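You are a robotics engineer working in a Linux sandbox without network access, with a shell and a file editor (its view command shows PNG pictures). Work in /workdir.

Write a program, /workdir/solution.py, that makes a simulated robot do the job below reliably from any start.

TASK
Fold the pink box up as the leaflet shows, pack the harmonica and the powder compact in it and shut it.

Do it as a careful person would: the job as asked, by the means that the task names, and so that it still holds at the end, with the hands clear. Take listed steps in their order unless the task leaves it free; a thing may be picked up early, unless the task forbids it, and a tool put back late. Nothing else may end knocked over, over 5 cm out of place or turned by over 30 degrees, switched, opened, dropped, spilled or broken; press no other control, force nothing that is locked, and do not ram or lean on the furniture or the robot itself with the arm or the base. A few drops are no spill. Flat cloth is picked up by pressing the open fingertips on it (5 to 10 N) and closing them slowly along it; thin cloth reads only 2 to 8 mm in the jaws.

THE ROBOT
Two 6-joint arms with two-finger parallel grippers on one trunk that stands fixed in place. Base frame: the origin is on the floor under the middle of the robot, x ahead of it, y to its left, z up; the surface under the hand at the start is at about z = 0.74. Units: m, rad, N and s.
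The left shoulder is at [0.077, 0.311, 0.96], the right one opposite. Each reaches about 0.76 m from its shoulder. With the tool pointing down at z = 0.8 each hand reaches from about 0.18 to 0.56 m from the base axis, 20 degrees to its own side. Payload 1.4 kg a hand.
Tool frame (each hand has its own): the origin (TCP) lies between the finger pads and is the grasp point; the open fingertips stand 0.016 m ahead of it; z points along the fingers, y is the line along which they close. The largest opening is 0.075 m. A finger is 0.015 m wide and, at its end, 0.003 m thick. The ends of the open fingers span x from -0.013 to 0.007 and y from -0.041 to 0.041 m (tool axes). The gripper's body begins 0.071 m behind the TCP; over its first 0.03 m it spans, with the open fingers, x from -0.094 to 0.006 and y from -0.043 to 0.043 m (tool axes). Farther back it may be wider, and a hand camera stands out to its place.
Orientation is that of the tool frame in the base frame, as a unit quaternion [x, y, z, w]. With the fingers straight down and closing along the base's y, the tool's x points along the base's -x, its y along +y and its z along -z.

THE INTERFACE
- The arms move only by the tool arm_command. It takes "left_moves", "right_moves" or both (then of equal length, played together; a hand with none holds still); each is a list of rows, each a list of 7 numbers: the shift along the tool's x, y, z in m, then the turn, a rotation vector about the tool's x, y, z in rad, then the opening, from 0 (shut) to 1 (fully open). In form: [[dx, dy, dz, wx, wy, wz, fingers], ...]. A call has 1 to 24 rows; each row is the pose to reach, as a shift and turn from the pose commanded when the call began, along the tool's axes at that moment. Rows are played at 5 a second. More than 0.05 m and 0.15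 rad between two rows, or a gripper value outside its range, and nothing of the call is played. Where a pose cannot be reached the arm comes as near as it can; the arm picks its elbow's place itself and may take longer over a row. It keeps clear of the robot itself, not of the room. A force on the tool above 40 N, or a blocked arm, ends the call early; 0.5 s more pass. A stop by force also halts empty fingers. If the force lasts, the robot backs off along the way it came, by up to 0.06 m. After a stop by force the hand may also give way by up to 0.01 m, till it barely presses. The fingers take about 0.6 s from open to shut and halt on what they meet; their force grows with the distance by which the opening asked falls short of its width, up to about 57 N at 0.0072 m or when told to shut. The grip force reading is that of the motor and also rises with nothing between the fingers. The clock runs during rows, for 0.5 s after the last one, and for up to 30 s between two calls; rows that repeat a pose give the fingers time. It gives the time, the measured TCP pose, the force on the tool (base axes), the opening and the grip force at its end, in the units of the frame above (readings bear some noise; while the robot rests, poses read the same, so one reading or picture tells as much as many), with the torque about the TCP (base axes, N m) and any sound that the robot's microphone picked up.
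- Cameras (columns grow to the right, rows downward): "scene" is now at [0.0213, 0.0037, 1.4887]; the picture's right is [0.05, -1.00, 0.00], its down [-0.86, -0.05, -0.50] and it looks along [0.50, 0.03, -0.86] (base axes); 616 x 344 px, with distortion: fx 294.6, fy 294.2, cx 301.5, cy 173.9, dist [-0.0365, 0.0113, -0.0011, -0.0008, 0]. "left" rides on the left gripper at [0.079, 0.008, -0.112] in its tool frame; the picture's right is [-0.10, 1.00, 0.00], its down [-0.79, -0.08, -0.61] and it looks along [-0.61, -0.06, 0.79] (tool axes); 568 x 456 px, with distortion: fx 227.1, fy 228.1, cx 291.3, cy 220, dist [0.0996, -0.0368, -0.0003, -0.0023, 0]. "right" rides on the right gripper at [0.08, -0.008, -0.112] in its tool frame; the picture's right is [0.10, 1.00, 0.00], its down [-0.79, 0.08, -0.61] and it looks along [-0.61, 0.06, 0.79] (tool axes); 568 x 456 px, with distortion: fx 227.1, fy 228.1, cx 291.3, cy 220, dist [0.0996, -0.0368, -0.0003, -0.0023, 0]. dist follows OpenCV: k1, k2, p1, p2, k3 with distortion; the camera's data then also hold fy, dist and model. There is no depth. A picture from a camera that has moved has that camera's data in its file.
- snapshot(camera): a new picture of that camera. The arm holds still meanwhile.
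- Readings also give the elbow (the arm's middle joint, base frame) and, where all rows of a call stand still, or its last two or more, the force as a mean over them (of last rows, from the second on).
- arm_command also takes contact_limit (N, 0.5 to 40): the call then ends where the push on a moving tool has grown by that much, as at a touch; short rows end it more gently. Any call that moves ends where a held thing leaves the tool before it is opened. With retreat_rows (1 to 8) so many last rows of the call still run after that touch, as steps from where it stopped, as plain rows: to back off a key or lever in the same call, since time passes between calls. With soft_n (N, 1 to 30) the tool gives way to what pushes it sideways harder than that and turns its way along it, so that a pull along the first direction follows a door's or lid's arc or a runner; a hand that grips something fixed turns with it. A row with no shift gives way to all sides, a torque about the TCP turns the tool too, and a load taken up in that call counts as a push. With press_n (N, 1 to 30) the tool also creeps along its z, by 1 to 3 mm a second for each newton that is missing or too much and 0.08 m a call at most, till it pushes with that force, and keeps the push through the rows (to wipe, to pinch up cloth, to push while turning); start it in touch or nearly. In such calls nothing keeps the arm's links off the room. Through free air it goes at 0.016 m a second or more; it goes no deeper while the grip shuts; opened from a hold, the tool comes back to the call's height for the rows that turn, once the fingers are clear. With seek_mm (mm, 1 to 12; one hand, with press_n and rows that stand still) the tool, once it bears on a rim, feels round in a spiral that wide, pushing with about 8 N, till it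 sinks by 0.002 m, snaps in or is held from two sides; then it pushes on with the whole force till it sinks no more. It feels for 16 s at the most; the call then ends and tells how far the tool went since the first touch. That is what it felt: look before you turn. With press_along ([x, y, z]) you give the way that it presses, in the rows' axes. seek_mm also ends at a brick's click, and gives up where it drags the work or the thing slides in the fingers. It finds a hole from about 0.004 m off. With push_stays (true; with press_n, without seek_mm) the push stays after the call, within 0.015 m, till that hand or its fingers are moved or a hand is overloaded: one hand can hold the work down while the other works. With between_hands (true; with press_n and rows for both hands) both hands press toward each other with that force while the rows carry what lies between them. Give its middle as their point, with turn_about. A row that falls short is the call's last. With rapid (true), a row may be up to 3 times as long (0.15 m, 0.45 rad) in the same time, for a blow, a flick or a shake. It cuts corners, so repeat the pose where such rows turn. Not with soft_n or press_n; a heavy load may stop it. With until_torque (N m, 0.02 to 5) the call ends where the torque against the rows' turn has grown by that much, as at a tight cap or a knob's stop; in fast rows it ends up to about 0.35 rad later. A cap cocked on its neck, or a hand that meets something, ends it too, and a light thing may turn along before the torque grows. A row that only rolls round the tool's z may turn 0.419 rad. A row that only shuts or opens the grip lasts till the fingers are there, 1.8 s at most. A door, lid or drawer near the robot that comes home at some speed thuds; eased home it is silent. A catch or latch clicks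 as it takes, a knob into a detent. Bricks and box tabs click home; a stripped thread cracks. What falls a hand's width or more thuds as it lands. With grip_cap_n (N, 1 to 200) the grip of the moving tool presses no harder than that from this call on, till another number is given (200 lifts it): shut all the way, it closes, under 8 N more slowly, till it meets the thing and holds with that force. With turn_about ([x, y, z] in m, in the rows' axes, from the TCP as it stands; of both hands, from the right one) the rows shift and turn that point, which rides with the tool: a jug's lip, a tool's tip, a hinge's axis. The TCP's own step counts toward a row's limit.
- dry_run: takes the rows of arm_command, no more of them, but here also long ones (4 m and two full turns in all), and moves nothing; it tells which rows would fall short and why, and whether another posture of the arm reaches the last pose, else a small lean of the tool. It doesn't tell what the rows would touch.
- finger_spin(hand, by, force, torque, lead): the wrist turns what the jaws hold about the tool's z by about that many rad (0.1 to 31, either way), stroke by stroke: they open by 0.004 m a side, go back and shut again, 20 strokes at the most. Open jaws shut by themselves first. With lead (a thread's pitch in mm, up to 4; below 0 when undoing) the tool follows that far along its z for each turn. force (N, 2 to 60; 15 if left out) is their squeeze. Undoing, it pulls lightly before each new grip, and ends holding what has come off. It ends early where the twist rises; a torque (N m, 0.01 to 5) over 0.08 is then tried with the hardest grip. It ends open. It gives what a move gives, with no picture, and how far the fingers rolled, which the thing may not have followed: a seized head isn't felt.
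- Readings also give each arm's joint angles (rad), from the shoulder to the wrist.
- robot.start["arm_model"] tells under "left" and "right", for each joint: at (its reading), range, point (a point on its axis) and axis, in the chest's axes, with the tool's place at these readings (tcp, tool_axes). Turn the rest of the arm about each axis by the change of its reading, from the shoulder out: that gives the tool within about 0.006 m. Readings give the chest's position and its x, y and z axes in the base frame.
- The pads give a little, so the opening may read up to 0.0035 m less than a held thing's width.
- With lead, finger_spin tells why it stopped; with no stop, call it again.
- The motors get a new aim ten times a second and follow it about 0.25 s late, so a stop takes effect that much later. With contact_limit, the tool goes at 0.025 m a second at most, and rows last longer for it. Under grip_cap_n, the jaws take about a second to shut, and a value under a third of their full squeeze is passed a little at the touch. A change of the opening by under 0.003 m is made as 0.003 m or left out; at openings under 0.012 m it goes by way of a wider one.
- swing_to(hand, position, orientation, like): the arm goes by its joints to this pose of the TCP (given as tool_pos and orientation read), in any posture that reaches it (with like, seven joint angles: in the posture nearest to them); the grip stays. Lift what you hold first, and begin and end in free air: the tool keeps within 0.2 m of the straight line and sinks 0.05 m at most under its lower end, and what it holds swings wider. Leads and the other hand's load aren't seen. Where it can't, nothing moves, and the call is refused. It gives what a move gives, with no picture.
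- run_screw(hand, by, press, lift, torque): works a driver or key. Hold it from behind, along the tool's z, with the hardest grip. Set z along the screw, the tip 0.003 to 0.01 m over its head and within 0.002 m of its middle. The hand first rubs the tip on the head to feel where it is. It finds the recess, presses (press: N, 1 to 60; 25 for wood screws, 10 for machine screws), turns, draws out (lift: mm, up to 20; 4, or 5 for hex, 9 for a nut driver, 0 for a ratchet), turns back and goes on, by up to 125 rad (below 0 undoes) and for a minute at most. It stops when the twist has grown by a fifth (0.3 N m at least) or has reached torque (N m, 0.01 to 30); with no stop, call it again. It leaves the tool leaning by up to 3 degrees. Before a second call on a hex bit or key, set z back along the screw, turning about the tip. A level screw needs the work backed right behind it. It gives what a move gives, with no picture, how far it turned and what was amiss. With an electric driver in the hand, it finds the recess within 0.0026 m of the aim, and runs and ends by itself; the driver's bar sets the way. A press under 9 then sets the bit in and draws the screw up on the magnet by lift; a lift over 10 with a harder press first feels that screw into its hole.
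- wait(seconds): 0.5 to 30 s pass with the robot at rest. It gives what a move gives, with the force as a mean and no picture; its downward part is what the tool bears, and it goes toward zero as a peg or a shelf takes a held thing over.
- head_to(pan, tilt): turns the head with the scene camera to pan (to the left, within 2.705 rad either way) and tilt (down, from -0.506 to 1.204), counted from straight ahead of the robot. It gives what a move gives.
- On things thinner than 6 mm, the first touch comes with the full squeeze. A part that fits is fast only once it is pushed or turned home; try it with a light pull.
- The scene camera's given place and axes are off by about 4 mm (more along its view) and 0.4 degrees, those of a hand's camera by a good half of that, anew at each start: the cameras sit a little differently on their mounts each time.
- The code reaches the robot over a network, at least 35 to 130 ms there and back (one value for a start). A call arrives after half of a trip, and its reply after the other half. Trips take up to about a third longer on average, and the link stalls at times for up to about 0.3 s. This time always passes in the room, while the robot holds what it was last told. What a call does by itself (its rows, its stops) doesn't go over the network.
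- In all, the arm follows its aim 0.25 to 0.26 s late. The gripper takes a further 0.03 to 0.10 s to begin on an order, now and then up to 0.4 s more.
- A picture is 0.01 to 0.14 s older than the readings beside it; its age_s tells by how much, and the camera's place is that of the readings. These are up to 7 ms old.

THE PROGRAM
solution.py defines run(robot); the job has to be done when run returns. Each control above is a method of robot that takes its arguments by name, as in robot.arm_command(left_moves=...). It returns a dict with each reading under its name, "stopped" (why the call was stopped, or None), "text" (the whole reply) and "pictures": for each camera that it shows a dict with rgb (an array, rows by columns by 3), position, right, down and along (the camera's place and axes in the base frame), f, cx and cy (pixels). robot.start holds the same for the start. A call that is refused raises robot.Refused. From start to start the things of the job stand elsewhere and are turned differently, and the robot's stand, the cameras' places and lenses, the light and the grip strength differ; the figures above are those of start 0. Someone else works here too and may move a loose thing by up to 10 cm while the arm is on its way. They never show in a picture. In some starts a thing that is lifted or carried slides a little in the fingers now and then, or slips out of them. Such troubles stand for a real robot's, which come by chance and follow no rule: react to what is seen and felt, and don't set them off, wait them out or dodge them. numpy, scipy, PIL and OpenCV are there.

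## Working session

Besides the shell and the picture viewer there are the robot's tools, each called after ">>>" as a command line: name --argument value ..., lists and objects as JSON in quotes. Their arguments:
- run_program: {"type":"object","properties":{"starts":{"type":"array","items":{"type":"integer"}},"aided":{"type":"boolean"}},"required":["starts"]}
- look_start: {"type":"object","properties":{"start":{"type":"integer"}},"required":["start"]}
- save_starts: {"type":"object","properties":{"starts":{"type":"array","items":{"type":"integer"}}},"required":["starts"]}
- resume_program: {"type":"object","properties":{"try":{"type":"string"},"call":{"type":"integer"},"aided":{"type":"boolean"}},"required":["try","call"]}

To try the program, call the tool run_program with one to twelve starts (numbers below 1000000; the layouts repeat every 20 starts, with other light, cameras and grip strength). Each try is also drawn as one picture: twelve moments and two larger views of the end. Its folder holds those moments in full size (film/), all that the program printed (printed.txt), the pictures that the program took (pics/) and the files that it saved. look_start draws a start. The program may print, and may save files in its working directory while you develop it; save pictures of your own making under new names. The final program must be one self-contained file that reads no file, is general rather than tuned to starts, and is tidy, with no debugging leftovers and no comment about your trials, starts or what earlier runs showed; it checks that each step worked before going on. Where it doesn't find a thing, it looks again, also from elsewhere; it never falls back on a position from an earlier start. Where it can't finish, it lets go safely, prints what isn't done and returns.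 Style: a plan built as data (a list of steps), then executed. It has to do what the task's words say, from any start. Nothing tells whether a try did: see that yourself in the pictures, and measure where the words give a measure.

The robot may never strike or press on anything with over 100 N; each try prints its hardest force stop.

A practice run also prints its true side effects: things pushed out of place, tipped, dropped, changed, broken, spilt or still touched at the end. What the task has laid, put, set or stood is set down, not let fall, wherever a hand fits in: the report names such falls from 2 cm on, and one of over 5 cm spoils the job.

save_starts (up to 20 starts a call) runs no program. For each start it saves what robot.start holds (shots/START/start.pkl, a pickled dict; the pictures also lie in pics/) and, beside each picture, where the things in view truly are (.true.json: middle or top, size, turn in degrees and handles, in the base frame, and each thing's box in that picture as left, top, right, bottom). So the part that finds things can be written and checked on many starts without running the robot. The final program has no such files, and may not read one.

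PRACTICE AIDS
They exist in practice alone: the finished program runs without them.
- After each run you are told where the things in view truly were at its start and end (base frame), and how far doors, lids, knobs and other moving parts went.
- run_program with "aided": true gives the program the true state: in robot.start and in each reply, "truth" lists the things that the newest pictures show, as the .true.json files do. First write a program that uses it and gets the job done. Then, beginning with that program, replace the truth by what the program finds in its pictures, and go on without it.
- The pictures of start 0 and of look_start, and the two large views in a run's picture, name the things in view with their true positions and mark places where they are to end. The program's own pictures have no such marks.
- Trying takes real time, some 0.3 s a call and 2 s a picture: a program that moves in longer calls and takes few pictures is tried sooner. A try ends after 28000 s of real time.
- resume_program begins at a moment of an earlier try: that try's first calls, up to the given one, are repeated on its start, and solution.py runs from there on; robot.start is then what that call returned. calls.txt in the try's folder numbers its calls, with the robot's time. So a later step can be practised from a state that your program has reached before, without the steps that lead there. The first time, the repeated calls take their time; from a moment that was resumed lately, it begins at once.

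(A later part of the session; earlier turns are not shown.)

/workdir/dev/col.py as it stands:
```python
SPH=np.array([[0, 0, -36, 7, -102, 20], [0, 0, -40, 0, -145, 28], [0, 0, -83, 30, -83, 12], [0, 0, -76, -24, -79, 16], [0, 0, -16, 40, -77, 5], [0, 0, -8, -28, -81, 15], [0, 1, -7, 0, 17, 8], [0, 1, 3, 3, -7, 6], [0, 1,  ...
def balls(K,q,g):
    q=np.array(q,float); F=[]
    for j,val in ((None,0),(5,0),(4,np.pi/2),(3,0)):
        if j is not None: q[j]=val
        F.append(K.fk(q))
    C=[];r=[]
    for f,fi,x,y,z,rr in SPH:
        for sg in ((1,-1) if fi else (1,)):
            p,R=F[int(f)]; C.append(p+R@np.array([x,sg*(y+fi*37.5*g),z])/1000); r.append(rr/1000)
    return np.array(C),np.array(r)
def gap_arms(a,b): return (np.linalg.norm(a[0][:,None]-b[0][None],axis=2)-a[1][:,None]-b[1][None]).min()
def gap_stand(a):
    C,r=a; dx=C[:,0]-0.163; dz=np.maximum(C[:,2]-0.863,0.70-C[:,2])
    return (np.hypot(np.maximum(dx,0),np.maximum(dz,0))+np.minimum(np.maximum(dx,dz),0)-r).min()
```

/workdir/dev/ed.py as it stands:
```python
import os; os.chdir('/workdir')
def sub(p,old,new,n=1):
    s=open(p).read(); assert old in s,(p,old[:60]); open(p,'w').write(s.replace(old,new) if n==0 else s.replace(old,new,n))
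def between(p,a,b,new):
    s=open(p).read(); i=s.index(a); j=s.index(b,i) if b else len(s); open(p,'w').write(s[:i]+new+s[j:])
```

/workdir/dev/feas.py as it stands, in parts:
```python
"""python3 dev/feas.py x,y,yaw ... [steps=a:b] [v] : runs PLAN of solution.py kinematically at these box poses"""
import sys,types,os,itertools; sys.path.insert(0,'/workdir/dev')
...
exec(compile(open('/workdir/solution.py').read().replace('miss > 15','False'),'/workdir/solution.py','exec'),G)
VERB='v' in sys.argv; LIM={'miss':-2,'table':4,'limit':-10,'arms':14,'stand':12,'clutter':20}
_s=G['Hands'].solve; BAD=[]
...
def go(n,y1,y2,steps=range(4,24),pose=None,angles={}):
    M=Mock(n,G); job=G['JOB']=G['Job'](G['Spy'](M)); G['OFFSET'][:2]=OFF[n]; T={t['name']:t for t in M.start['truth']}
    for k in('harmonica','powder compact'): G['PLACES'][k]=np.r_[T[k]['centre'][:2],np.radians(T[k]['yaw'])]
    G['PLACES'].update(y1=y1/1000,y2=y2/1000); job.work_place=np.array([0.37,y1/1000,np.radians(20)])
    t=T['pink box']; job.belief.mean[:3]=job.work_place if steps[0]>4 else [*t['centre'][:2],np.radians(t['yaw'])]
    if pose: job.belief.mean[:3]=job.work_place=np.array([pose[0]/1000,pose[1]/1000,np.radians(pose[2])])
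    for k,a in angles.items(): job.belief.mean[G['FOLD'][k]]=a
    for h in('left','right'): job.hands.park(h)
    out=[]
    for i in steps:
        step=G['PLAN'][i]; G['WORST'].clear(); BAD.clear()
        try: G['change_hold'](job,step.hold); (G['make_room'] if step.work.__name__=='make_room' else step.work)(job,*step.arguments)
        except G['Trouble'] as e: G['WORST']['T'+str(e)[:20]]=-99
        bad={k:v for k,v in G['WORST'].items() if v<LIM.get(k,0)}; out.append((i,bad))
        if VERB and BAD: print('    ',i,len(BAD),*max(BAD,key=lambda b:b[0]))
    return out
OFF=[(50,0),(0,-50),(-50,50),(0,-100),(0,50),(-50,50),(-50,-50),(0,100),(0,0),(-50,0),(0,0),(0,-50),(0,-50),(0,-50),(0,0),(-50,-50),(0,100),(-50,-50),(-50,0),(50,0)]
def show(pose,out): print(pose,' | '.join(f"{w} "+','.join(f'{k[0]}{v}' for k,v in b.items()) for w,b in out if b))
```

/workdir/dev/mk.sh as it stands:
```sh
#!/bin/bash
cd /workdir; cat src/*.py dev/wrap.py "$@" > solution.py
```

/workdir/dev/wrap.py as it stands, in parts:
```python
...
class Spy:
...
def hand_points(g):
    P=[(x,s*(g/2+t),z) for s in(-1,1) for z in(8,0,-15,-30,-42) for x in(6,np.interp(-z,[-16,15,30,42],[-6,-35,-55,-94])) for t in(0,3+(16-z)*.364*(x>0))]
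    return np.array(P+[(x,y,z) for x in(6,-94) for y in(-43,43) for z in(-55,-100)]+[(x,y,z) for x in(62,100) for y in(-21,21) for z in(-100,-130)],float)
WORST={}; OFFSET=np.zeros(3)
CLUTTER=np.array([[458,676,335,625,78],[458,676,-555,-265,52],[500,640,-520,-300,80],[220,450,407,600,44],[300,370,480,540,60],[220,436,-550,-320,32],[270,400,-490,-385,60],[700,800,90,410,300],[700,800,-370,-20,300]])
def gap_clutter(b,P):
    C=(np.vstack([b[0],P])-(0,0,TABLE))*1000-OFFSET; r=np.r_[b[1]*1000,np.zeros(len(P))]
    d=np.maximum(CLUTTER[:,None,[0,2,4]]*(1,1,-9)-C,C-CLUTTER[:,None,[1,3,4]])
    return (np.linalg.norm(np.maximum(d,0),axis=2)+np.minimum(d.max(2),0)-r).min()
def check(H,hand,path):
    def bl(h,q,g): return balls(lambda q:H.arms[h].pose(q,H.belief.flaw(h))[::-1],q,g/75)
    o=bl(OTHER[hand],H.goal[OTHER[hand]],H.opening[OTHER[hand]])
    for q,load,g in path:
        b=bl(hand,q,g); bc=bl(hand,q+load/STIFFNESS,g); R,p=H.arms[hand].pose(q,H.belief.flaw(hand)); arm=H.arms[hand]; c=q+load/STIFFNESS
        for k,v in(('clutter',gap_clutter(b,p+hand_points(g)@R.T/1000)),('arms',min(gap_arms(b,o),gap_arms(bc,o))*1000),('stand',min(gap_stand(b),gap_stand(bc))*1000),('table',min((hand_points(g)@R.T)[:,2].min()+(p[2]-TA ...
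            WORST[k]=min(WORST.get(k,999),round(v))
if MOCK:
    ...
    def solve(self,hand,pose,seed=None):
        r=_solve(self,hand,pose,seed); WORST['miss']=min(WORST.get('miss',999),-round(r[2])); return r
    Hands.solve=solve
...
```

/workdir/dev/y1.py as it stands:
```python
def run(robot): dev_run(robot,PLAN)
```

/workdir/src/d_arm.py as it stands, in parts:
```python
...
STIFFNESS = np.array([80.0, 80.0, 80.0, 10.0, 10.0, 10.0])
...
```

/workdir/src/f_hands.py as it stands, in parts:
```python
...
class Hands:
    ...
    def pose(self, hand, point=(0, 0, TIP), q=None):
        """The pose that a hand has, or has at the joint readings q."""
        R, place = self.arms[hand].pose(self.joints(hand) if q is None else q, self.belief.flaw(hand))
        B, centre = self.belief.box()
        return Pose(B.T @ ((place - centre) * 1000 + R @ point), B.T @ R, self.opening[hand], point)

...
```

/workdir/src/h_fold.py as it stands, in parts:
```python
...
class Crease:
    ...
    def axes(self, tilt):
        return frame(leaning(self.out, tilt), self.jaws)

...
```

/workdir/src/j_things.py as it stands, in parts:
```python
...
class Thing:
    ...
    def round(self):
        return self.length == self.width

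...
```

View /workdir/v/a.png

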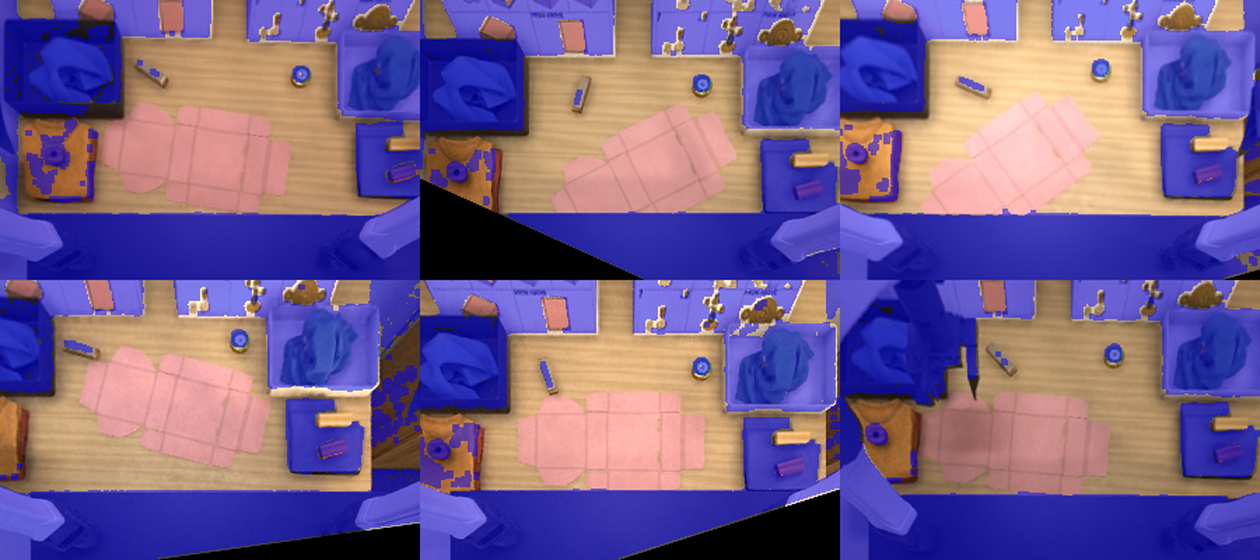

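```bash
cd /workdir && dev/mk.sh dev/y1.py; cat > /tmp/f.py <<'E'
import sys; sys.path.insert(0,'/workdir/dev'); a=sys.argv[1]; sys.argv=['x']
from feas import *
if a=='1':
  for n,ys in((3,(-70,-55,-40)),(17,(-45,-25)),(10,(0,20)),(2,(30,50,65)),(16,(40,60,80,100))):
    for y in ys: show((OFF[n],y),go(n,y,-50,range(4,15)))
else:
  for n,ys in((3,(-150,-130,-110)),(17,(-110,-85)),(10,(-70,-40)),(2,(-30,0,20)),(16,(0,20,40,60))):
    for y in ys: show((OFF[n],y),go(n,max(-45,min(60,OFF[n][1]+10)),y,range(15,24),angles={'side+':90,'side-':90}))
E
OMP_NUM_THREADS=1 python3 /tmp/f.py 1 > /tmp/o1 & OMP_NUM_THREADS=1 python3 /tmp/f.py 2 > /tmp/o2; wait; cat /tmp/o1 /tmp/o2
```

```text
((0, -100), -70) 5 m-44,s0 | 6 m-31 | 12 c12
((0, -100), -55) 5 m-35,s0 | 6 m-22
((0, -100), -40) 5 m-20,s0 | 6 m-7
((-50, -50), -45) 5 m-24,s0 | 6 m-7 | 12 c-3 | 13 c-3
((-50, -50), -25) 5 m-3,s0 | 6 m-5 | 8 c15 | 10 c13 | 12 c7 | 13 c14
((0, 0), 0) 5 s0 | 12 c9 | 13 c17
((0, 0), 20) 5 s0 | 12 c13
((-50, 50), 30) 5 s-1 | 7 c16 | 8 m-4 | 12 c-21 | 13 c-9
((-50, 50), 50) 5 s-1 | 8 m-7 | 12 c-8 | 13 c-4
((-50, 50), 65) 5 s-1 | 8 m-11,c19 | 10 c18 | 12 c2 | 13 c5
((0, 100), 40) 5 s-1 | 7 c-3 | 8 m-5 | 12 c-17 | 13 c-12
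((0, 100), 60) 5 s-1 | 7 c17 | 8 m-10 | 12 c-14 | 13 c-12
((0, 100), 80) 5 s-1 | 8 m-38 | 12 c1 | 13 c-1
((0, 100), 100) 5 s-2 | 8 m-29 | 9 m-4 | 12 c9 | 13 c17,a13
((0, -100), -150) 16 m-8 | 17 m-27 | 19 a9 | 20 c-9 | 21 c16
((0, -100), -130) 16 m-5 | 17 m-7 | 18 c8 | 19 a13 | 20 c-9 | 21 c16
((0, -100), -110) 16 m-3 | 17 m-5 | 18 c2 | 20 c-9 | 21 c16
((-50, -50), -110) 16 m-3 | 17 m-5 | 21 c-25
((-50, -50), -85) 18 c6 | 21 c-25
((0, 0), -70) 16 s11
((0, 0), -40) 16 s8 | 18 c17
((-50, 50), -30) 16 m-7,s7 | 21 c-2 | 23 c19
((-50, 50), 0) 16 m-7,s4 | 21 c-2
((-50, 50), 20) 16 m-7,s2 | 18 c2 | 21 c-2
((0, 100), 0) 16 m-7,s4 | 20 c-10 | 21 c6 | 23 c12
((0, 100), 20) 16 m-7,s2 | 20 c-10 | 21 c6
((0, 100), 40) 16 m-7,s0 | 20 c-10 | 21 c6
((0, 100), 60) 16 m-7,s-3 | 18 c17 | 20 c-10 | 21 c6
```

```bash
cd /workdir && python3 - <<'E'
exec(open('/workdir/dev/ed.py').read())
sub('dev/wrap.py',"    return (np.linalg.norm(np.maximum(d,0),axis=2)+np.minimum(d.max(2),0)-r).min()","    D=np.linalg.norm(np.maximum(d,0),axis=2)+np.minimum(d.max(2),0)-r; k,i=np.unravel_index(D.argmin(),D.shape); global CULPRIT; CULPRIT=(k,i-len(b[1]),np.round(C[i]+OFFSET)); return D.min()")
sub('dev/wrap.py',"            WORST[k]=min(WORST.get(k,999),round(v))","""            if v<WORST.get(k,999)-.5: P=H.pose(hand,q=q); WHY[k]=f"{hand[0]} at{np.round(P.at)} z{np.round(P.axes[:,2]*100)} g{g:.0f} "+(f"box{CULPRIT[0]} {hand_points(g)[CULPRIT[1]] if CULPRIT[1]>=0 else CULPRIT[1]} {CULPRIT[2]}" if k=='clutter' else f'{gap_stand(b)*1000:.0f}' if k=='stand' else '')
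            WORST[k]=min(WORST.get(k,999),round(v))""")
sub('dev/wrap.py',"WORST={}; ","WORST={}; WHY={}; ")
sub('dev/feas.py',"        if VERB and BAD:","        for k in bad if VERB else (): print('    ',i,k,bad[k],G['WHY'].get(k,''))\n        if VERB and BAD:")
E
dev/mk.sh dev/y1.py; cat > /tmp/f.py <<'E'
import sys; sys.path.insert(0,'/workdir/dev'); sys.argv=['x','v']
from feas import *
go(2,50,0,range(5,15)); print(); go(17,-35,0,[5,6]); print(); 
for n,y in((17,-100),(3,-130),(16,20),(2,0)): go(n,10,y,[16,17,18,20,21],angles={'side+':90,'side-':90}); print()
E
OMP_NUM_THREADS=1 python3 /tmp/f.py
```

```text
     5 stand -1 l at[-110.   40.    1.] z[   5.   -0. -100.] g75 26
     8 miss -7 
     8 1 7 r [  89. -110.  128.] [-0.07, 0.24, -0.97] [0.57, 1.24, 0.25, 1.51, 1.32, -1.5]
     12 clutter -8 r at[ -38. -195.   27.] z[  0.  67. -74.] g40 box1 -13 [ 424. -214.   53.]
     13 clutter -4 r at[ -38. -193.   39.] z[ -0.  71. -71.] g50 box1 -13 [ 425. -217.   57.]

     5 miss -4 
     5 stand 0 l at[-110.   40.    1.] z[   5.   -0. -100.] g75 26
     5 2 4 l [-50.  40.  34.] [-0.69, -0.0, -0.72] [0.68, 1.28, 0.77, 1.51, 0.93, -0.67]
     6 miss -7 
     6 1 7 l [110.  45. 138.] [-0.05, -0.0, -1.0] [0.61, 1.19, 0.31, 1.51, 1.53, -0.62]

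     16 stand -50 l at[-98. 226.   1.] z[   5.   -0. -100.] g75 -26
     17 clutter -1 l at[ 98. 226.  13.] z[  -5.    0. -100.] g75 box0 -14 [438. 277.  77.]
     18 clutter 4 l at[-40. 300.  -0.] z[  -0.   -5. -100.] g75 box3 -12 [254. 352.  46.]
     18 stand -15 l at[-40. 295.  10.] z[  0.  22. -98.] g52 10
     21 clutter -25 r at[  95. -291.   97.] z[ 16.  -3. -99.] g75 box8 -6 [ 643. -222.  292.]

     16 stand -50 l at[-98. 226.   1.] z[   5.   -0. -100.] g75 -26
     17 clutter 2 l at[103. 226.  35.] z[  -5.   -0. -100.] g75 box0 -12 [463. 233.  81.]
     18 clutter -15 l at[-40. 300.  13.] z[   0.   -5. -100.] g75 box3 [-21.   40.5   0. ] [235. 324.  27.]
     18 stand -15 l at[-40. 295.  10.] z[  0.  22. -98.] g52 10
     20 clutter -9 l at[254.  64.  13.] z[ 26. -18. -95.] g59 box0 [-94.   32.5 -42. ] [598. 257.  69.]
     21 clutter 16 r at[ 104. -333.   97.] z[ 23.  -7. -97.] g75 box8 -6 [ 652. -266.  298.]

     16 stand -50 l at[-98. 226.   1.] z[   5.   -0. -100.] g75 -26
     18 stand -15 l at[-40. 295.  10.] z[  0.  22. -98.] g52 10
     20 clutter -10 l at[322. 252.   8.] z[ 25.  -6. -97.] g31 box0 [-94.   18.5 -42. ] [578. 451.  68.]
     21 clutter 6 r at[ 190. -175.    4.] z[ 47.   1. -88.] g75 box1 [  6.  -61.6 -42. ] [ 600. -159.   52.]

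     16 stand -50 l at[-98. 226.   1.] z[   5.   -0. -100.] g75 -26
     18 stand -15 l at[-40. 295.  10.] z[  0.  22. -98.] g52 10
     21 clutter -2 r at[ 128. -188.   97.] z[ 24.  -0. -97.] g75 box8 -6 [ 620. -103.  298.]
```

```bash
cd /workdir && python3 - <<'E'
exec(open('/workdir/dev/ed.py').read())
sub('dev/wrap.py',"WORST['miss']=min(WORST.get('miss',999),-round(r[2])); return r","k='miss' if pose.at[2]<95 else 'high'; WORST[k]=min(WORST.get(k,999),-round(r[2])); return r")
sub('dev/feas.py',"LIM={'miss':-2,","LIM={'high':-12,'miss':-2,")
sub('dev/wrap.py',"bc=bl(hand,q+load/STIFFNESS,g)","lead=load/STIFFNESS; lead=lead*.1/max(.1,np.linalg.norm(H.arms[hand].pose(q+lead)[1]-H.arms[hand].pose(q)[1])); bc=bl(hand,q+lead,g)")
sub('dev/feas.py',"'stand':12","'stand':-1")
E
dev/mk.sh dev/y1.py; cat > /tmp/f.py <<'E'
import sys; sys.path.insert(0,'/workdir/dev'); a=sys.argv[1]; sys.argv=['x']
from feas import *
L=[(16,(370,y,w)) for y in(60,80,100) for w in(6,13)]+[(2,(370,y,w)) for y in(45,65) for w in(8,14)]+[(18,(370,y,w)) for y in(15,30) for w in(14,20)]+[(17,(x,y,w)) for x,y in((370,-25),(370,-10)) for w in(16,23)]+[(3,(370,y,w)) for y in(-45,-30) for w in(20,27)]
for n,p in L[int(a)::2]: show((OFF[n],p),go(n,0,0,range(5,15),p))
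E
OMP_NUM_THREADS=1 python3 /tmp/f.py 0 > /tmp/o1 & OMP_NUM_THREADS=1 python3 /tmp/f.py 1 > /tmp/o2; wait; sort /tmp/o1 /tmp/o2
```

```text
((-50, -50), (370, -10, 16)) 5 s-3,m-5 | 8 c-7 | 10 c-8 | 12 c16
((-50, -50), (370, -10, 23)) 
((-50, -50), (370, -25, 16)) 5 s-3,m-27 | 8 c-4 | 10 c-4 | 12 c5 | 13 c11
((-50, -50), (370, -25, 23)) 6 h-18 | 12 c10 | 13 c18
((-50, 0), (370, 15, 14)) 5 s-4,m-4 | 8 c0 | 10 c0 | 12 c1 | 13 c6
((-50, 0), (370, 15, 20)) 8 c19 | 10 c18 | 12 c2 | 13 c5
((-50, 0), (370, 30, 14)) 5 s-4 | 8 c-5 | 10 c-10 | 12 c7 | 13 c18
((-50, 0), (370, 30, 20)) 8 c13 | 10 c11 | 12 c11 | 13 c19
((-50, 50), (370, 45, 14)) 5 s-5 | 12 c1 | 13 c4
((-50, 50), (370, 45, 8)) 5 s-7,m-5 | 9 m-9 | 12 c-4 | 13 c-1,a11
((-50, 50), (370, 65, 14)) 5 s-5 | 8 h-18,c0 | 10 c0 | 12 c1 | 13 c6,a12
((-50, 50), (370, 65, 8)) 5 s-7,m-4 | 8 c7 | 9 h-14,m-14 | 10 c7 | 12 c4 | 13 c15,a8
((0, -100), (370, -30, 20)) 5 m-3 | 6 h-14
((0, -100), (370, -30, 27)) 
((0, -100), (370, -45, 20)) 5 m-24
((0, -100), (370, -45, 27)) 13 m-3
((0, 100), (370, 100, 13)) 5 s-7 | 8 h-33,m-16 | 9 m-10 | 12 c1 | 13 c9,a9
((0, 100), (370, 100, 6)) 5 s-9 | 8 m-23 | 9 h-26,m-26 | 12 c4 | 13 c6,a3 | 14 m-10
((0, 100), (370, 60, 13)) 5 s-5 | 7 c10 | 12 c-17 | 13 c0,a12
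((0, 100), (370, 60, 6)) 5 s-8,m-5 | 7 c10 | 9 h-17,m-17 | 12 c4 | 13 c6,a7 | 14 m-3
((0, 100), (370, 80, 13)) 5 s-6 | 8 h-24,m-13 | 9 m-6 | 12 c-10 | 13 c0,a10
((0, 100), (370, 80, 6)) 5 s-8,m-4 | 8 m-14 | 9 h-21,m-21 | 12 c4 | 13 c6,a5 | 14 m-7
```

```bash
cd /workdir; ls; wc -l src/*.py dev/*.py; cat src/a_geo.py src/b_box.py
```

```text
dev
pics
runs
shots
solution.py
src
start0
v
    44 src/a_geo.py
    78 src/b_box.py
   179 src/c_view.py
    60 src/d_arm.py
   132 src/e_belief.py
   160 src/f_hands.py
    87 src/g_job.py
   348 src/h_fold.py
   124 src/i_lid.py
   227 src/j_things.py
    57 src/k_plan.py
    12 dev/cam.py
    26 dev/clear.py
    15 dev/col.py
    19 dev/e1.py
    35 dev/e10.py
    23 dev/e11.py
    11 dev/e2.py
    14 dev/e3.py
    18 dev/e4.py
    18 dev/e5.py
    28 dev/e6.py
    19 dev/e7.py
    19 dev/e8.py
    23 dev/e9.py
     5 dev/ed.py
    32 dev/feas.py
    37 dev/fit0.py
    44 dev/fitcol.py
    28 dev/kin.py
    59 dev/lib0.py
    47 dev/lib1.py
    31 dev/lib2.py
    22 dev/load.py
    22 dev/mock.py
    17 dev/off.py
    17 dev/show.py
   126 dev/wrap.py
     9 dev/x1.py
     9 dev/x2.py
    31 dev/x3.py
     7 dev/x4.py
     3 dev/x5.py
     1 dev/y1.py
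    34 dev/y2.py
  2357 total
import re
from dataclasses import dataclass, replace

import cv2
import numpy as np
from scipy.ndimage import gaussian_filter, map_coordinates, median_filter
from scipy.spatial.transform import Rotation

TABLE = 0.74
HANDS = ("left", "right")
SIDE = {"left": 1, "right": -1}
OTHER = {"left": "right", "right": "left"}
UP = np.array([0.0, 0.0, 1.0])


# ---------------------------------------------------------------- geometry

def unit(v):
    v = np.asarray(v, float)
    return v / np.linalg.norm(v)


def turn(axis, angle):
    """Rotation matrix about a unit axis."""
    x, y, z = axis
    k = np.array([[0, -z, y], [z, 0, -x], [-y, x, 0]])
    return np.eye(3) + np.sin(angle) * k + (1 - np.cos(angle)) * k @ k


def from_rotvec(v):
    angle = np.linalg.norm(v)
    return turn(np.asarray(v) / angle, angle) if angle > 1e-12 else np.eye(3)


def to_rotvec(R):
    return Rotation.from_matrix(R).as_rotvec()


def frame(z, y):
    """Tool axes with the fingers along z, closing as nearly along y as can be."""
    z = unit(z)
    y = unit(y - z * np.dot(y, z))
    return np.c_[np.cross(y, z), y, z]


# ---------------------------------------------------------------- the box
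# Box axes, in mm: u across the box, v from the front wall to the lid, w up.

CARD = 3.0


def mirrored(half):
    return half + [(-u, v) for u, v in reversed(half)]


def rect(u0, u1, v0, v1):
    return [(u0, v0), (u1, v0), (u1, v1), (u0, v1)]


def build_panels():
    """name -> (parent, a point on the crease, direction away from it, convex pieces)."""
    panels = {
        "base": (None, (0, 0), (0, 0), [rect(-81.5, 81.5, -76.5, 76.8)]),
        "front": ("base", (0, -76.5), (0, -1), [rect(-82.7, 82.7, -135.5, -76.5)]),
        "rim": ("front", (0, -135.5), (0, -1), [rect(-79, 79, -142.5, -135.5)]),
        "inner": ("rim", (0, -142.5), (0, -1), [mirrored([(76, -200), (79, -142.5)]),
                                                rect(28, 61, -203, -199), rect(-61, -28, -203, -199)]),
        "back": ("base", (0, 76.8), (0, 1), [rect(-81, 81, 76.8, 136.5)]),
        "lid": ("back", (0, 136.5), (0, 1), [rect(-77, 77, 136.5, 279)]),
        "flap": ("lid", (0, 279), (0, 1), [mirrored([(72.5, 279), (60.5, 330)])]),
    }
    for s, tag in ((1, "+"), (-1, "-")):
        def flip(points):
            return [[(s * u, v) for u, v in points]]
        panels["side" + tag] = ("base", (s * 81.5, 0), (s, 0), flip(rect(81.5, 140.4, -72.8, 75)))
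        panels["front ear" + tag] = ("side" + tag, (s * 110, -72.8), (0, -1), flip(
            [(84.3, -72.8), (138.5, -72.8), (138.5, -112), (128, -132.8), (84.3, -132.8)]))
        panels["back ear" + tag] = ("side" + tag, (s * 110, 75), (0, 1), flip(
            [(84.3, 75), (138.5, 75), (138.5, 113.5), (128, 134.3), (84.3, 134.3)]))
        panels["wing" + tag] = ("lid", (s * 77, 210), (s, 0), flip(
            [(77, 143.5), (87, 145.3), (96, 151), (104, 159.5), (112, 170), (128, 200.5), (128, 253), (77, 272.5)]))
    return panels


PANELS = build_panels()
CREASES = [name for name in PANELS if name != "base"]
# Dark gaps in the flat card, each with the creases that must lie flat for it to show.
GAPS = [gap for s, tag in ((1, "+"), (-1, "-")) for gap in (
    (rect(s * 26, s * 62.5, -71.7, -66.8), ()),
    (rect(s * 82.5, s * 84.5, -132.8, -73), ("side" + tag, "front")),
    (rect(s * 81, s * 84.3, 75, 134.3), ("side" + tag, "back")))]


def panel_poses(angles):
    """name -> (R, t) that take a point of the flat blank to the folded box, in box axes."""
    poses = {"base": (np.eye(3), np.zeros(3))}
    for name in CREASES:
        parent, (u, v), (du, dv), _ = PANELS[name]
        hinge = np.array([u, v, CARD / 2])
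        fold = turn((dv, -du, 0), np.radians(angles[name]))
        R, t = poses[parent]
        poses[name] = (R @ fold, t + R @ (hinge - fold @ hinge))
    return poses


def edge_samples(step=5.0):
    """Points along all panel edges with their tangents, panel numbers and gap numbers."""
    rows = []
    outlines = [(k, -1, piece, (0, CARD)) for k, name in enumerate(PANELS) for piece in PANELS[name][3]]
    outlines += [(0, g, gap, (CARD,)) for g, (gap, _) in enumerate(GAPS)]
    for panel, gap, points, levels in outlines:
        points = np.array(points, float)
        for a, b in zip(points, np.roll(points, -1, 0)):
            n = int(np.linalg.norm(b - a) / step + 0.2)
            rows += [(*(a + (b - a) * (i + 0.5) / n), w, *unit(b - a), 0, panel, gap)
                     for i in range(n) for w in levels]
    rows = np.array(rows)
    return rows[:, :3], rows[:, 3:6], rows[:, 6].astype(int), rows[:, 7].astype(int)


EDGE_POINT, EDGE_TANGENT, EDGE_PANEL, EDGE_GAP = edge_samples()
```

```bash
cd /workdir; cat src/c_view.py src/d_arm.py
```

```text
# ---------------------------------------------------------------- pictures

def level_grid(centre, half, cell, height=0.0):
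    """Points of a level rectangle, so high above the table; rows run along x, columns along y."""
    x, y = np.meshgrid(*[np.arange(c - h, c + h, cell) for c, h in zip(centre, half)], indexing="ij")
    return np.dstack([x, y, np.full(x.shape, TABLE + height)])


MAP_CELL = 0.004
MAP_POINTS = level_grid((0.4, 0), (0.4, 0.6), MAP_CELL)


def dark_tip(bright, near, half=14, zoom=8):
    """The pixel of the top of a dark wedge that rises from below to about the pixel `near`, or None."""
    size = 2 * half + 1
    patch = cv2.resize(cv2.getRectSubPix(bright, (size, size), tuple(map(float, near))), None,
                       fx=zoom, fy=zoom, interpolation=cv2.INTER_CUBIC)
    dark, light = np.percentile(patch, 3), np.median(patch[:half * zoom])
    _, labels, stats, _ = cv2.connectedComponentsWithStats((patch < (dark + light) / 2).astype(np.uint8))
    if light < 1.4 * dark or len(stats) < 2:
        return None
    rows, columns = np.nonzero(labels == 1 + stats[1:, cv2.CC_STAT_AREA].argmax())
    top = columns[rows < rows.min() + 1.5 * zoom]
    if rows.min() == 0 or np.ptp(top) > 8 * zoom:
        return None
    return near + (np.array([top.mean() + 0.5, rows.min()]) / zoom - size / 2)


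class View:
    """A picture without its lens distortion, and the colour maps that the fits use."""

    def __init__(self, picture):
        self.K = np.array([[picture["f"], 0, picture["cx"]], [0, picture["fy"], picture["cy"]], [0, 0, 1]])
        rgb = np.ascontiguousarray(picture["rgb"])
        self.height, self.width = rgb.shape[:2]
        maps = cv2.initUndistortRectifyMap(self.K, np.array(picture["dist"], float), None, self.K,
                                           (self.width, self.height), cv2.CV_32FC1)
        self.rgb = cv2.remap(rgb.astype(np.float32), *maps, cv2.INTER_CUBIC)
        self.inside = cv2.erode(cv2.remap(np.ones(rgb.shape[:2], np.uint8), *maps, cv2.INTER_NEAREST),
                                np.ones((5, 5)), borderValue=0)
        r, g, b = gaussian_filter(self.rgb, (0.7, 0.7, 0)).transpose(2, 0, 1)
        self.pink = r + b - 2 * g
        self.yellow = (g - b) / (g + 25)
        self.teal = (g - r) / (g + r + 25)
        self.bright = (r + g + b) / 3
        self.redness = self.pink / (3 * self.bright + 30)
        self.place = (np.array([picture["right"], picture["down"], picture["along"]]).T,
                      np.array(picture["position"]))

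    def pixels(self, points):
        """Pixels of points given in camera axes."""
        return points[..., :2] / np.maximum(points[..., 2:], 1e-6) * self.K.diagonal()[:2] + self.K[:2, 2]

    def sample(self, image, pixels):
        return map_coordinates(image, [pixels[..., 1], pixels[..., 0]], order=1, mode="constant")

    def from_above(self, image, place, points=MAP_POINTS):
        """An image as a map of these points; place is the camera's."""
        pixels = self.pixels((points - place[1]) @ place[0]).astype(np.float32)
        return cv2.remap(image.astype(np.float32), pixels, None, cv2.INTER_LINEAR)

    def card_or_wood(self):
        """1 where the picture shows pink card, -1 where it shows the table, else 0."""
        card = (self.redness > 0.035 + 0.25 * self.yellow.clip(0)) & (self.yellow < 0.16) & (self.teal < -0.02)
        wood = (self.redness < 0.04) & (self.yellow > 0.16) & (self.yellow < 0.42) & (self.teal < -0.035)
        return (card.astype(np.float32) - wood) * self.inside

    def beyond_wood(self, image):
        """A colour map, counted from the value that it has on the table."""
        wood = self.card_or_wood() < 0
        return image - np.median(image[wood] if wood.any() else image)

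    def steel(self):
        """How much each pixel looks like bare metal, from 0 to 1."""
        pale = np.clip(-self.beyond_wood(self.yellow) / 0.06 - 0.3, 0, 1)
        return pale * (self.redness < 0.035) * (self.bright > 55) * (self.teal < 0.03) * self.inside

    def enamel(self):
        """How much each pixel looks like green enamel, from 0 to 1."""
        return np.clip(self.beyond_wood(self.teal) / 0.05 - 0.8, 0, 1) * (self.bright > 30) * self.inside

    def paint(self, canvas, corners, value, scale):
        """Fills the outline of a convex body whose corners are given in camera axes (mm)."""
        ahead, behind = corners[corners[:, 2] >= 15], corners[corners[:, 2] < 15]
        if not len(ahead):
            return
        cuts = [a + (b - a) * (15 - a[2]) / (b[2] - a[2]) for a in ahead for b in behind]
        pixels = (self.pixels(np.vstack([ahead, *cuts])) + 0.5) * scale - 0.5
        cv2.fillConvexPoly(canvas, cv2.convexHull(np.round(pixels * 4).astype(np.int32)), value, cv2.LINE_8, 2)

    def draw_box(self, poses, angles, scale=3):
        """Share of each pixel that shows card; poses take each panel into camera axes."""
        canvas = np.zeros((self.height * scale, self.width * scale), np.uint8)
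        flat = {"base": True}
        for name in CREASES:
            flat[name] = flat[PANELS[name][0]] and abs(angles[name]) < 4
        shown = [all(flat[name] for name in needs) for _, needs in GAPS]
        for lying in (True, False):
            for name, (R, t) in poses.items():
                for piece in PANELS[name][3] if flat[name] == lying else ():
                    corners = np.array([(u, v, w) for u, v in piece for w in (0, CARD)])
                    self.paint(canvas, corners @ R.T + t, 255, scale)
            R, t = poses["base"]
            for (gap, _), show in zip(GAPS, shown) if lying else ():
                if show:
                    self.paint(canvas, np.array([(u, v, CARD) for u, v in gap]) @ R.T + t, 0, scale)
        cover = cv2.resize(canvas, (self.width, self.height), interpolation=cv2.INTER_AREA) / np.float32(255)
        return cover, np.array(shown + [True])

    def match_edges(self, poses, angles, reach):
        """Seeks the box's outline within `reach` pixels of where the poses put it.

        Returns the numbers of the edge samples found, their pixels and normals, and how many were sought."""
        cover, shown = self.draw_box(poses, angles)
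        cover = gaussian_filter(cover, 0.9)
        R, t = (np.array([pose[i] for pose in poses.values()])[EDGE_PANEL] for i in (0, 1))
        points = np.einsum("nij,nj->ni", R, EDGE_POINT) + t
        at = self.pixels(points)
        along = self.pixels(points + np.einsum("nij,nj->ni", R, EDGE_TANGENT)) - at
        stretch = np.linalg.norm(along, axis=1) + 1e-9
        normal = along[:, ::-1] * (1, -1) / stretch[:, None]
        step = self.sample(cover, at - normal) - self.sample(cover, at + normal)
        normal *= np.where(step < 0, -1, 1)[:, None]
        keep = (points[:, 2] > 30) & shown[EDGE_GAP] & (self.sample(self.inside, at) > 0)
        keep &= np.where(EDGE_GAP >= 0, abs(step) > 0.08, abs(step) > 0.6) & (stretch > 0.15)
        index = np.flatnonzero(keep)
        at, normal, gap = at[index], normal[index], EDGE_GAP[index] >= 0

        def profile(image, half):
            return self.sample(image, at[:, None] + normal[:, None] * np.arange(-half, half + 0.1, 0.5)[:, None])

        pattern = profile(cover, 4)
        card = pattern[:, None] > 0.9
        pattern = pattern - pattern.mean(1, keepdims=True)
        size = (pattern ** 2).sum(1, keepdims=True) + 1e-6
        pink, yellow, bright, inside = (np.lib.stride_tricks.sliding_window_view(profile(image, reach + 4), 17, 1)
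                                        for image in (self.pink, self.yellow, self.bright, self.inside))
        gain = np.einsum("nsk,nk->ns", pink, pattern) / size
        likeness = gain * np.sqrt(size / (17 * pink.var(2) + 1e-3))
        on_wood = (yellow[..., -3] - yellow[..., 2] > 0.09) & (bright[..., -3] > 0.4 * bright[..., 2])
        in_card = ((pink > 20) | ~card).all(2)
        good = (likeness > 0.75) & (gain > 25) & (inside.min(2) > 0) & np.where(gap[:, None], in_card, on_wood)
        best = np.where(good, gain, 0).argmax(1)
        rows = np.arange(len(best))
        found = good[rows, best] & (best > 0) & (best < gain.shape[1] - 1)
        best = best.clip(1, gain.shape[1] - 2)
        a, b, c = (gain[rows, best + k] for k in (-1, 0, 1))
        found &= (b >= a) & (b >= c)
        shift = (best + 0.5 * (a - c) / np.minimum(a - 2 * b + c, -1e-6)) / 2 - reach
        return index[found], (at + normal * shift[:, None])[found], normal[found], len(index)

    def fit(self, model, mean, cov, reaches):
        """Iterated Kalman update of a state; model(state) gives the panel poses in camera axes and the angles.

        Returns the new mean and covariance, the edge samples that agree with it, and how many were sought."""
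        state, prior, sigma = mean.copy(), np.linalg.inv(cov), np.sqrt(cov.diagonal())
        info, agree, sought = prior, np.zeros(0, int), 0
        for reach in reaches:
            index, pixels, normal, sought = self.match_edges(*model(state), reach)
            if len(index) < 8:
                break

            def misses(x):
                poses = model(x)[0].values()
                R, t = (np.array([pose[i] for pose in poses])[EDGE_PANEL[index]] for i in (0, 1))
                return ((self.pixels(np.einsum("nij,nj->ni", R, EDGE_POINT[index]) + t) - pixels) * normal).sum(1)

            miss = misses(state)
            slope = np.array([misses(state + 1e-3 * e) - miss for e in np.diag(sigma)]).T / (1e-3 * sigma)
            change = np.zeros(len(state))
            for spread in reach * np.array([0.6, 0.4, 0.25, 0.2, 0.2]):
                weight = 1 / (1 + ((miss + slope @ change) / spread) ** 2) ** 2 / (1 + spread) ** 2
                info = prior + slope.T @ (slope * weight[:, None])
                change = -np.linalg.solve(info, slope.T @ (weight * miss) + prior @ (state - mean))
            state = state + change
            agree = index[abs(miss + slope @ change) < 1.0]
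        return state, np.linalg.inv(info), agree, sought


# ---------------------------------------------------------------- the arms

JOINTS = [0, 1, 3, 4, 5, 6]
STIFFNESS = np.array([80.0, 80.0, 80.0, 10.0, 10.0, 10.0])
FRICTION_LAG = np.array([0.003, 0.012, 0.006, 0.0045, 0.0065, 0.005])
NO_FLAW = np.zeros(11)


class Arm:
    """Kinematics of one arm. A flaw holds its joints' offsets, and the shift and tilt of its foot."""

    def __init__(self, start, hand):
        model = start["arm_model"][hand]
        chest, axes = np.array(start["chest position"]), np.array(start["chest axes"]).T
        self.zero = np.array(model["at"])[JOINTS]
        self.low, self.high = np.array(model["range"])[JOINTS].T
        self.points = np.array(model["point"])[JOINTS] @ axes.T + chest
        self.axes = [unit(axes @ model["axis"][j]) for j in JOINTS]
        self.tool = (Rotation.from_matrix(axes @ np.array(model["tool_axes"]).T).as_matrix(),
                     axes @ model["tcp"] + chest)

    def chain(self, q):
        """Tool axes, tool place and Jacobian at the joint angles q."""
        R, t, points, axes = np.eye(3), np.zeros(3), [], []
        for point, axis, angle in zip(self.points, self.axes, q - self.zero):
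            points.append(R @ point + t)
            axes.append(R @ axis)
            R = R @ turn(axis, angle)
            t = points[-1] - R @ point
        place, axes = R @ self.tool[1] + t, np.array(axes)
        return R @ self.tool[0], place, np.vstack([np.cross(axes, place - points).T, axes.T])

    def pose(self, q, flaw=NO_FLAW):
        R, place, _ = self.chain(q + flaw[:6])
        tilt = from_rotvec([*flaw[9:11], 0])
        return tilt @ R, self.points[0] + tilt @ (place - self.points[0]) + flaw[6:9]

    def solve(self, R, place, seed, flaw=NO_FLAW):
        """Joint readings that put the tool there, or as near as they can, and the miss in m."""
        tilt = from_rotvec([*flaw[9:11], 0])
        R, place = tilt.T @ R, self.points[0] + tilt.T @ (place - flaw[6:9] - self.points[0])
        q, weight = np.array(seed, float), np.array([1, 1, 1, 0.1, 0.1, 0.1])
        for _ in range(40):
            now, at, jacobian = self.chain(q + flaw[:6])
            miss = weight * np.r_[place - at, to_rotvec(R @ now.T)]
            jacobian = weight[:, None] * jacobian
            pull = jacobian.T @ miss
            jacobian[:, ((q <= self.low + 0.03) & (pull < 0)) | ((q >= self.high - 0.03) & (pull > 0))] = 0
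            step = np.linalg.solve(jacobian.T @ jacobian + 1e-4 * np.eye(6), jacobian.T @ miss)
            if abs(step).max() < 1e-4:
                break
            q = np.clip(q + step * min(1, 0.4 / abs(step).max()), self.low + 0.03, self.high - 0.03)
        return q, np.linalg.norm(miss)

    def solve_afresh(self, R, place, flaw=NO_FLAW):
        ahead = place - self.points[0]
        heading = -np.arctan2(ahead[1], ahead[0])
        return min((self.solve(R, place, [heading, 0.6, 1.7, 0.8, 1.57, roll], flaw) for roll in (-1.2, 1.2)),
                   key=lambda found: found[1])
```

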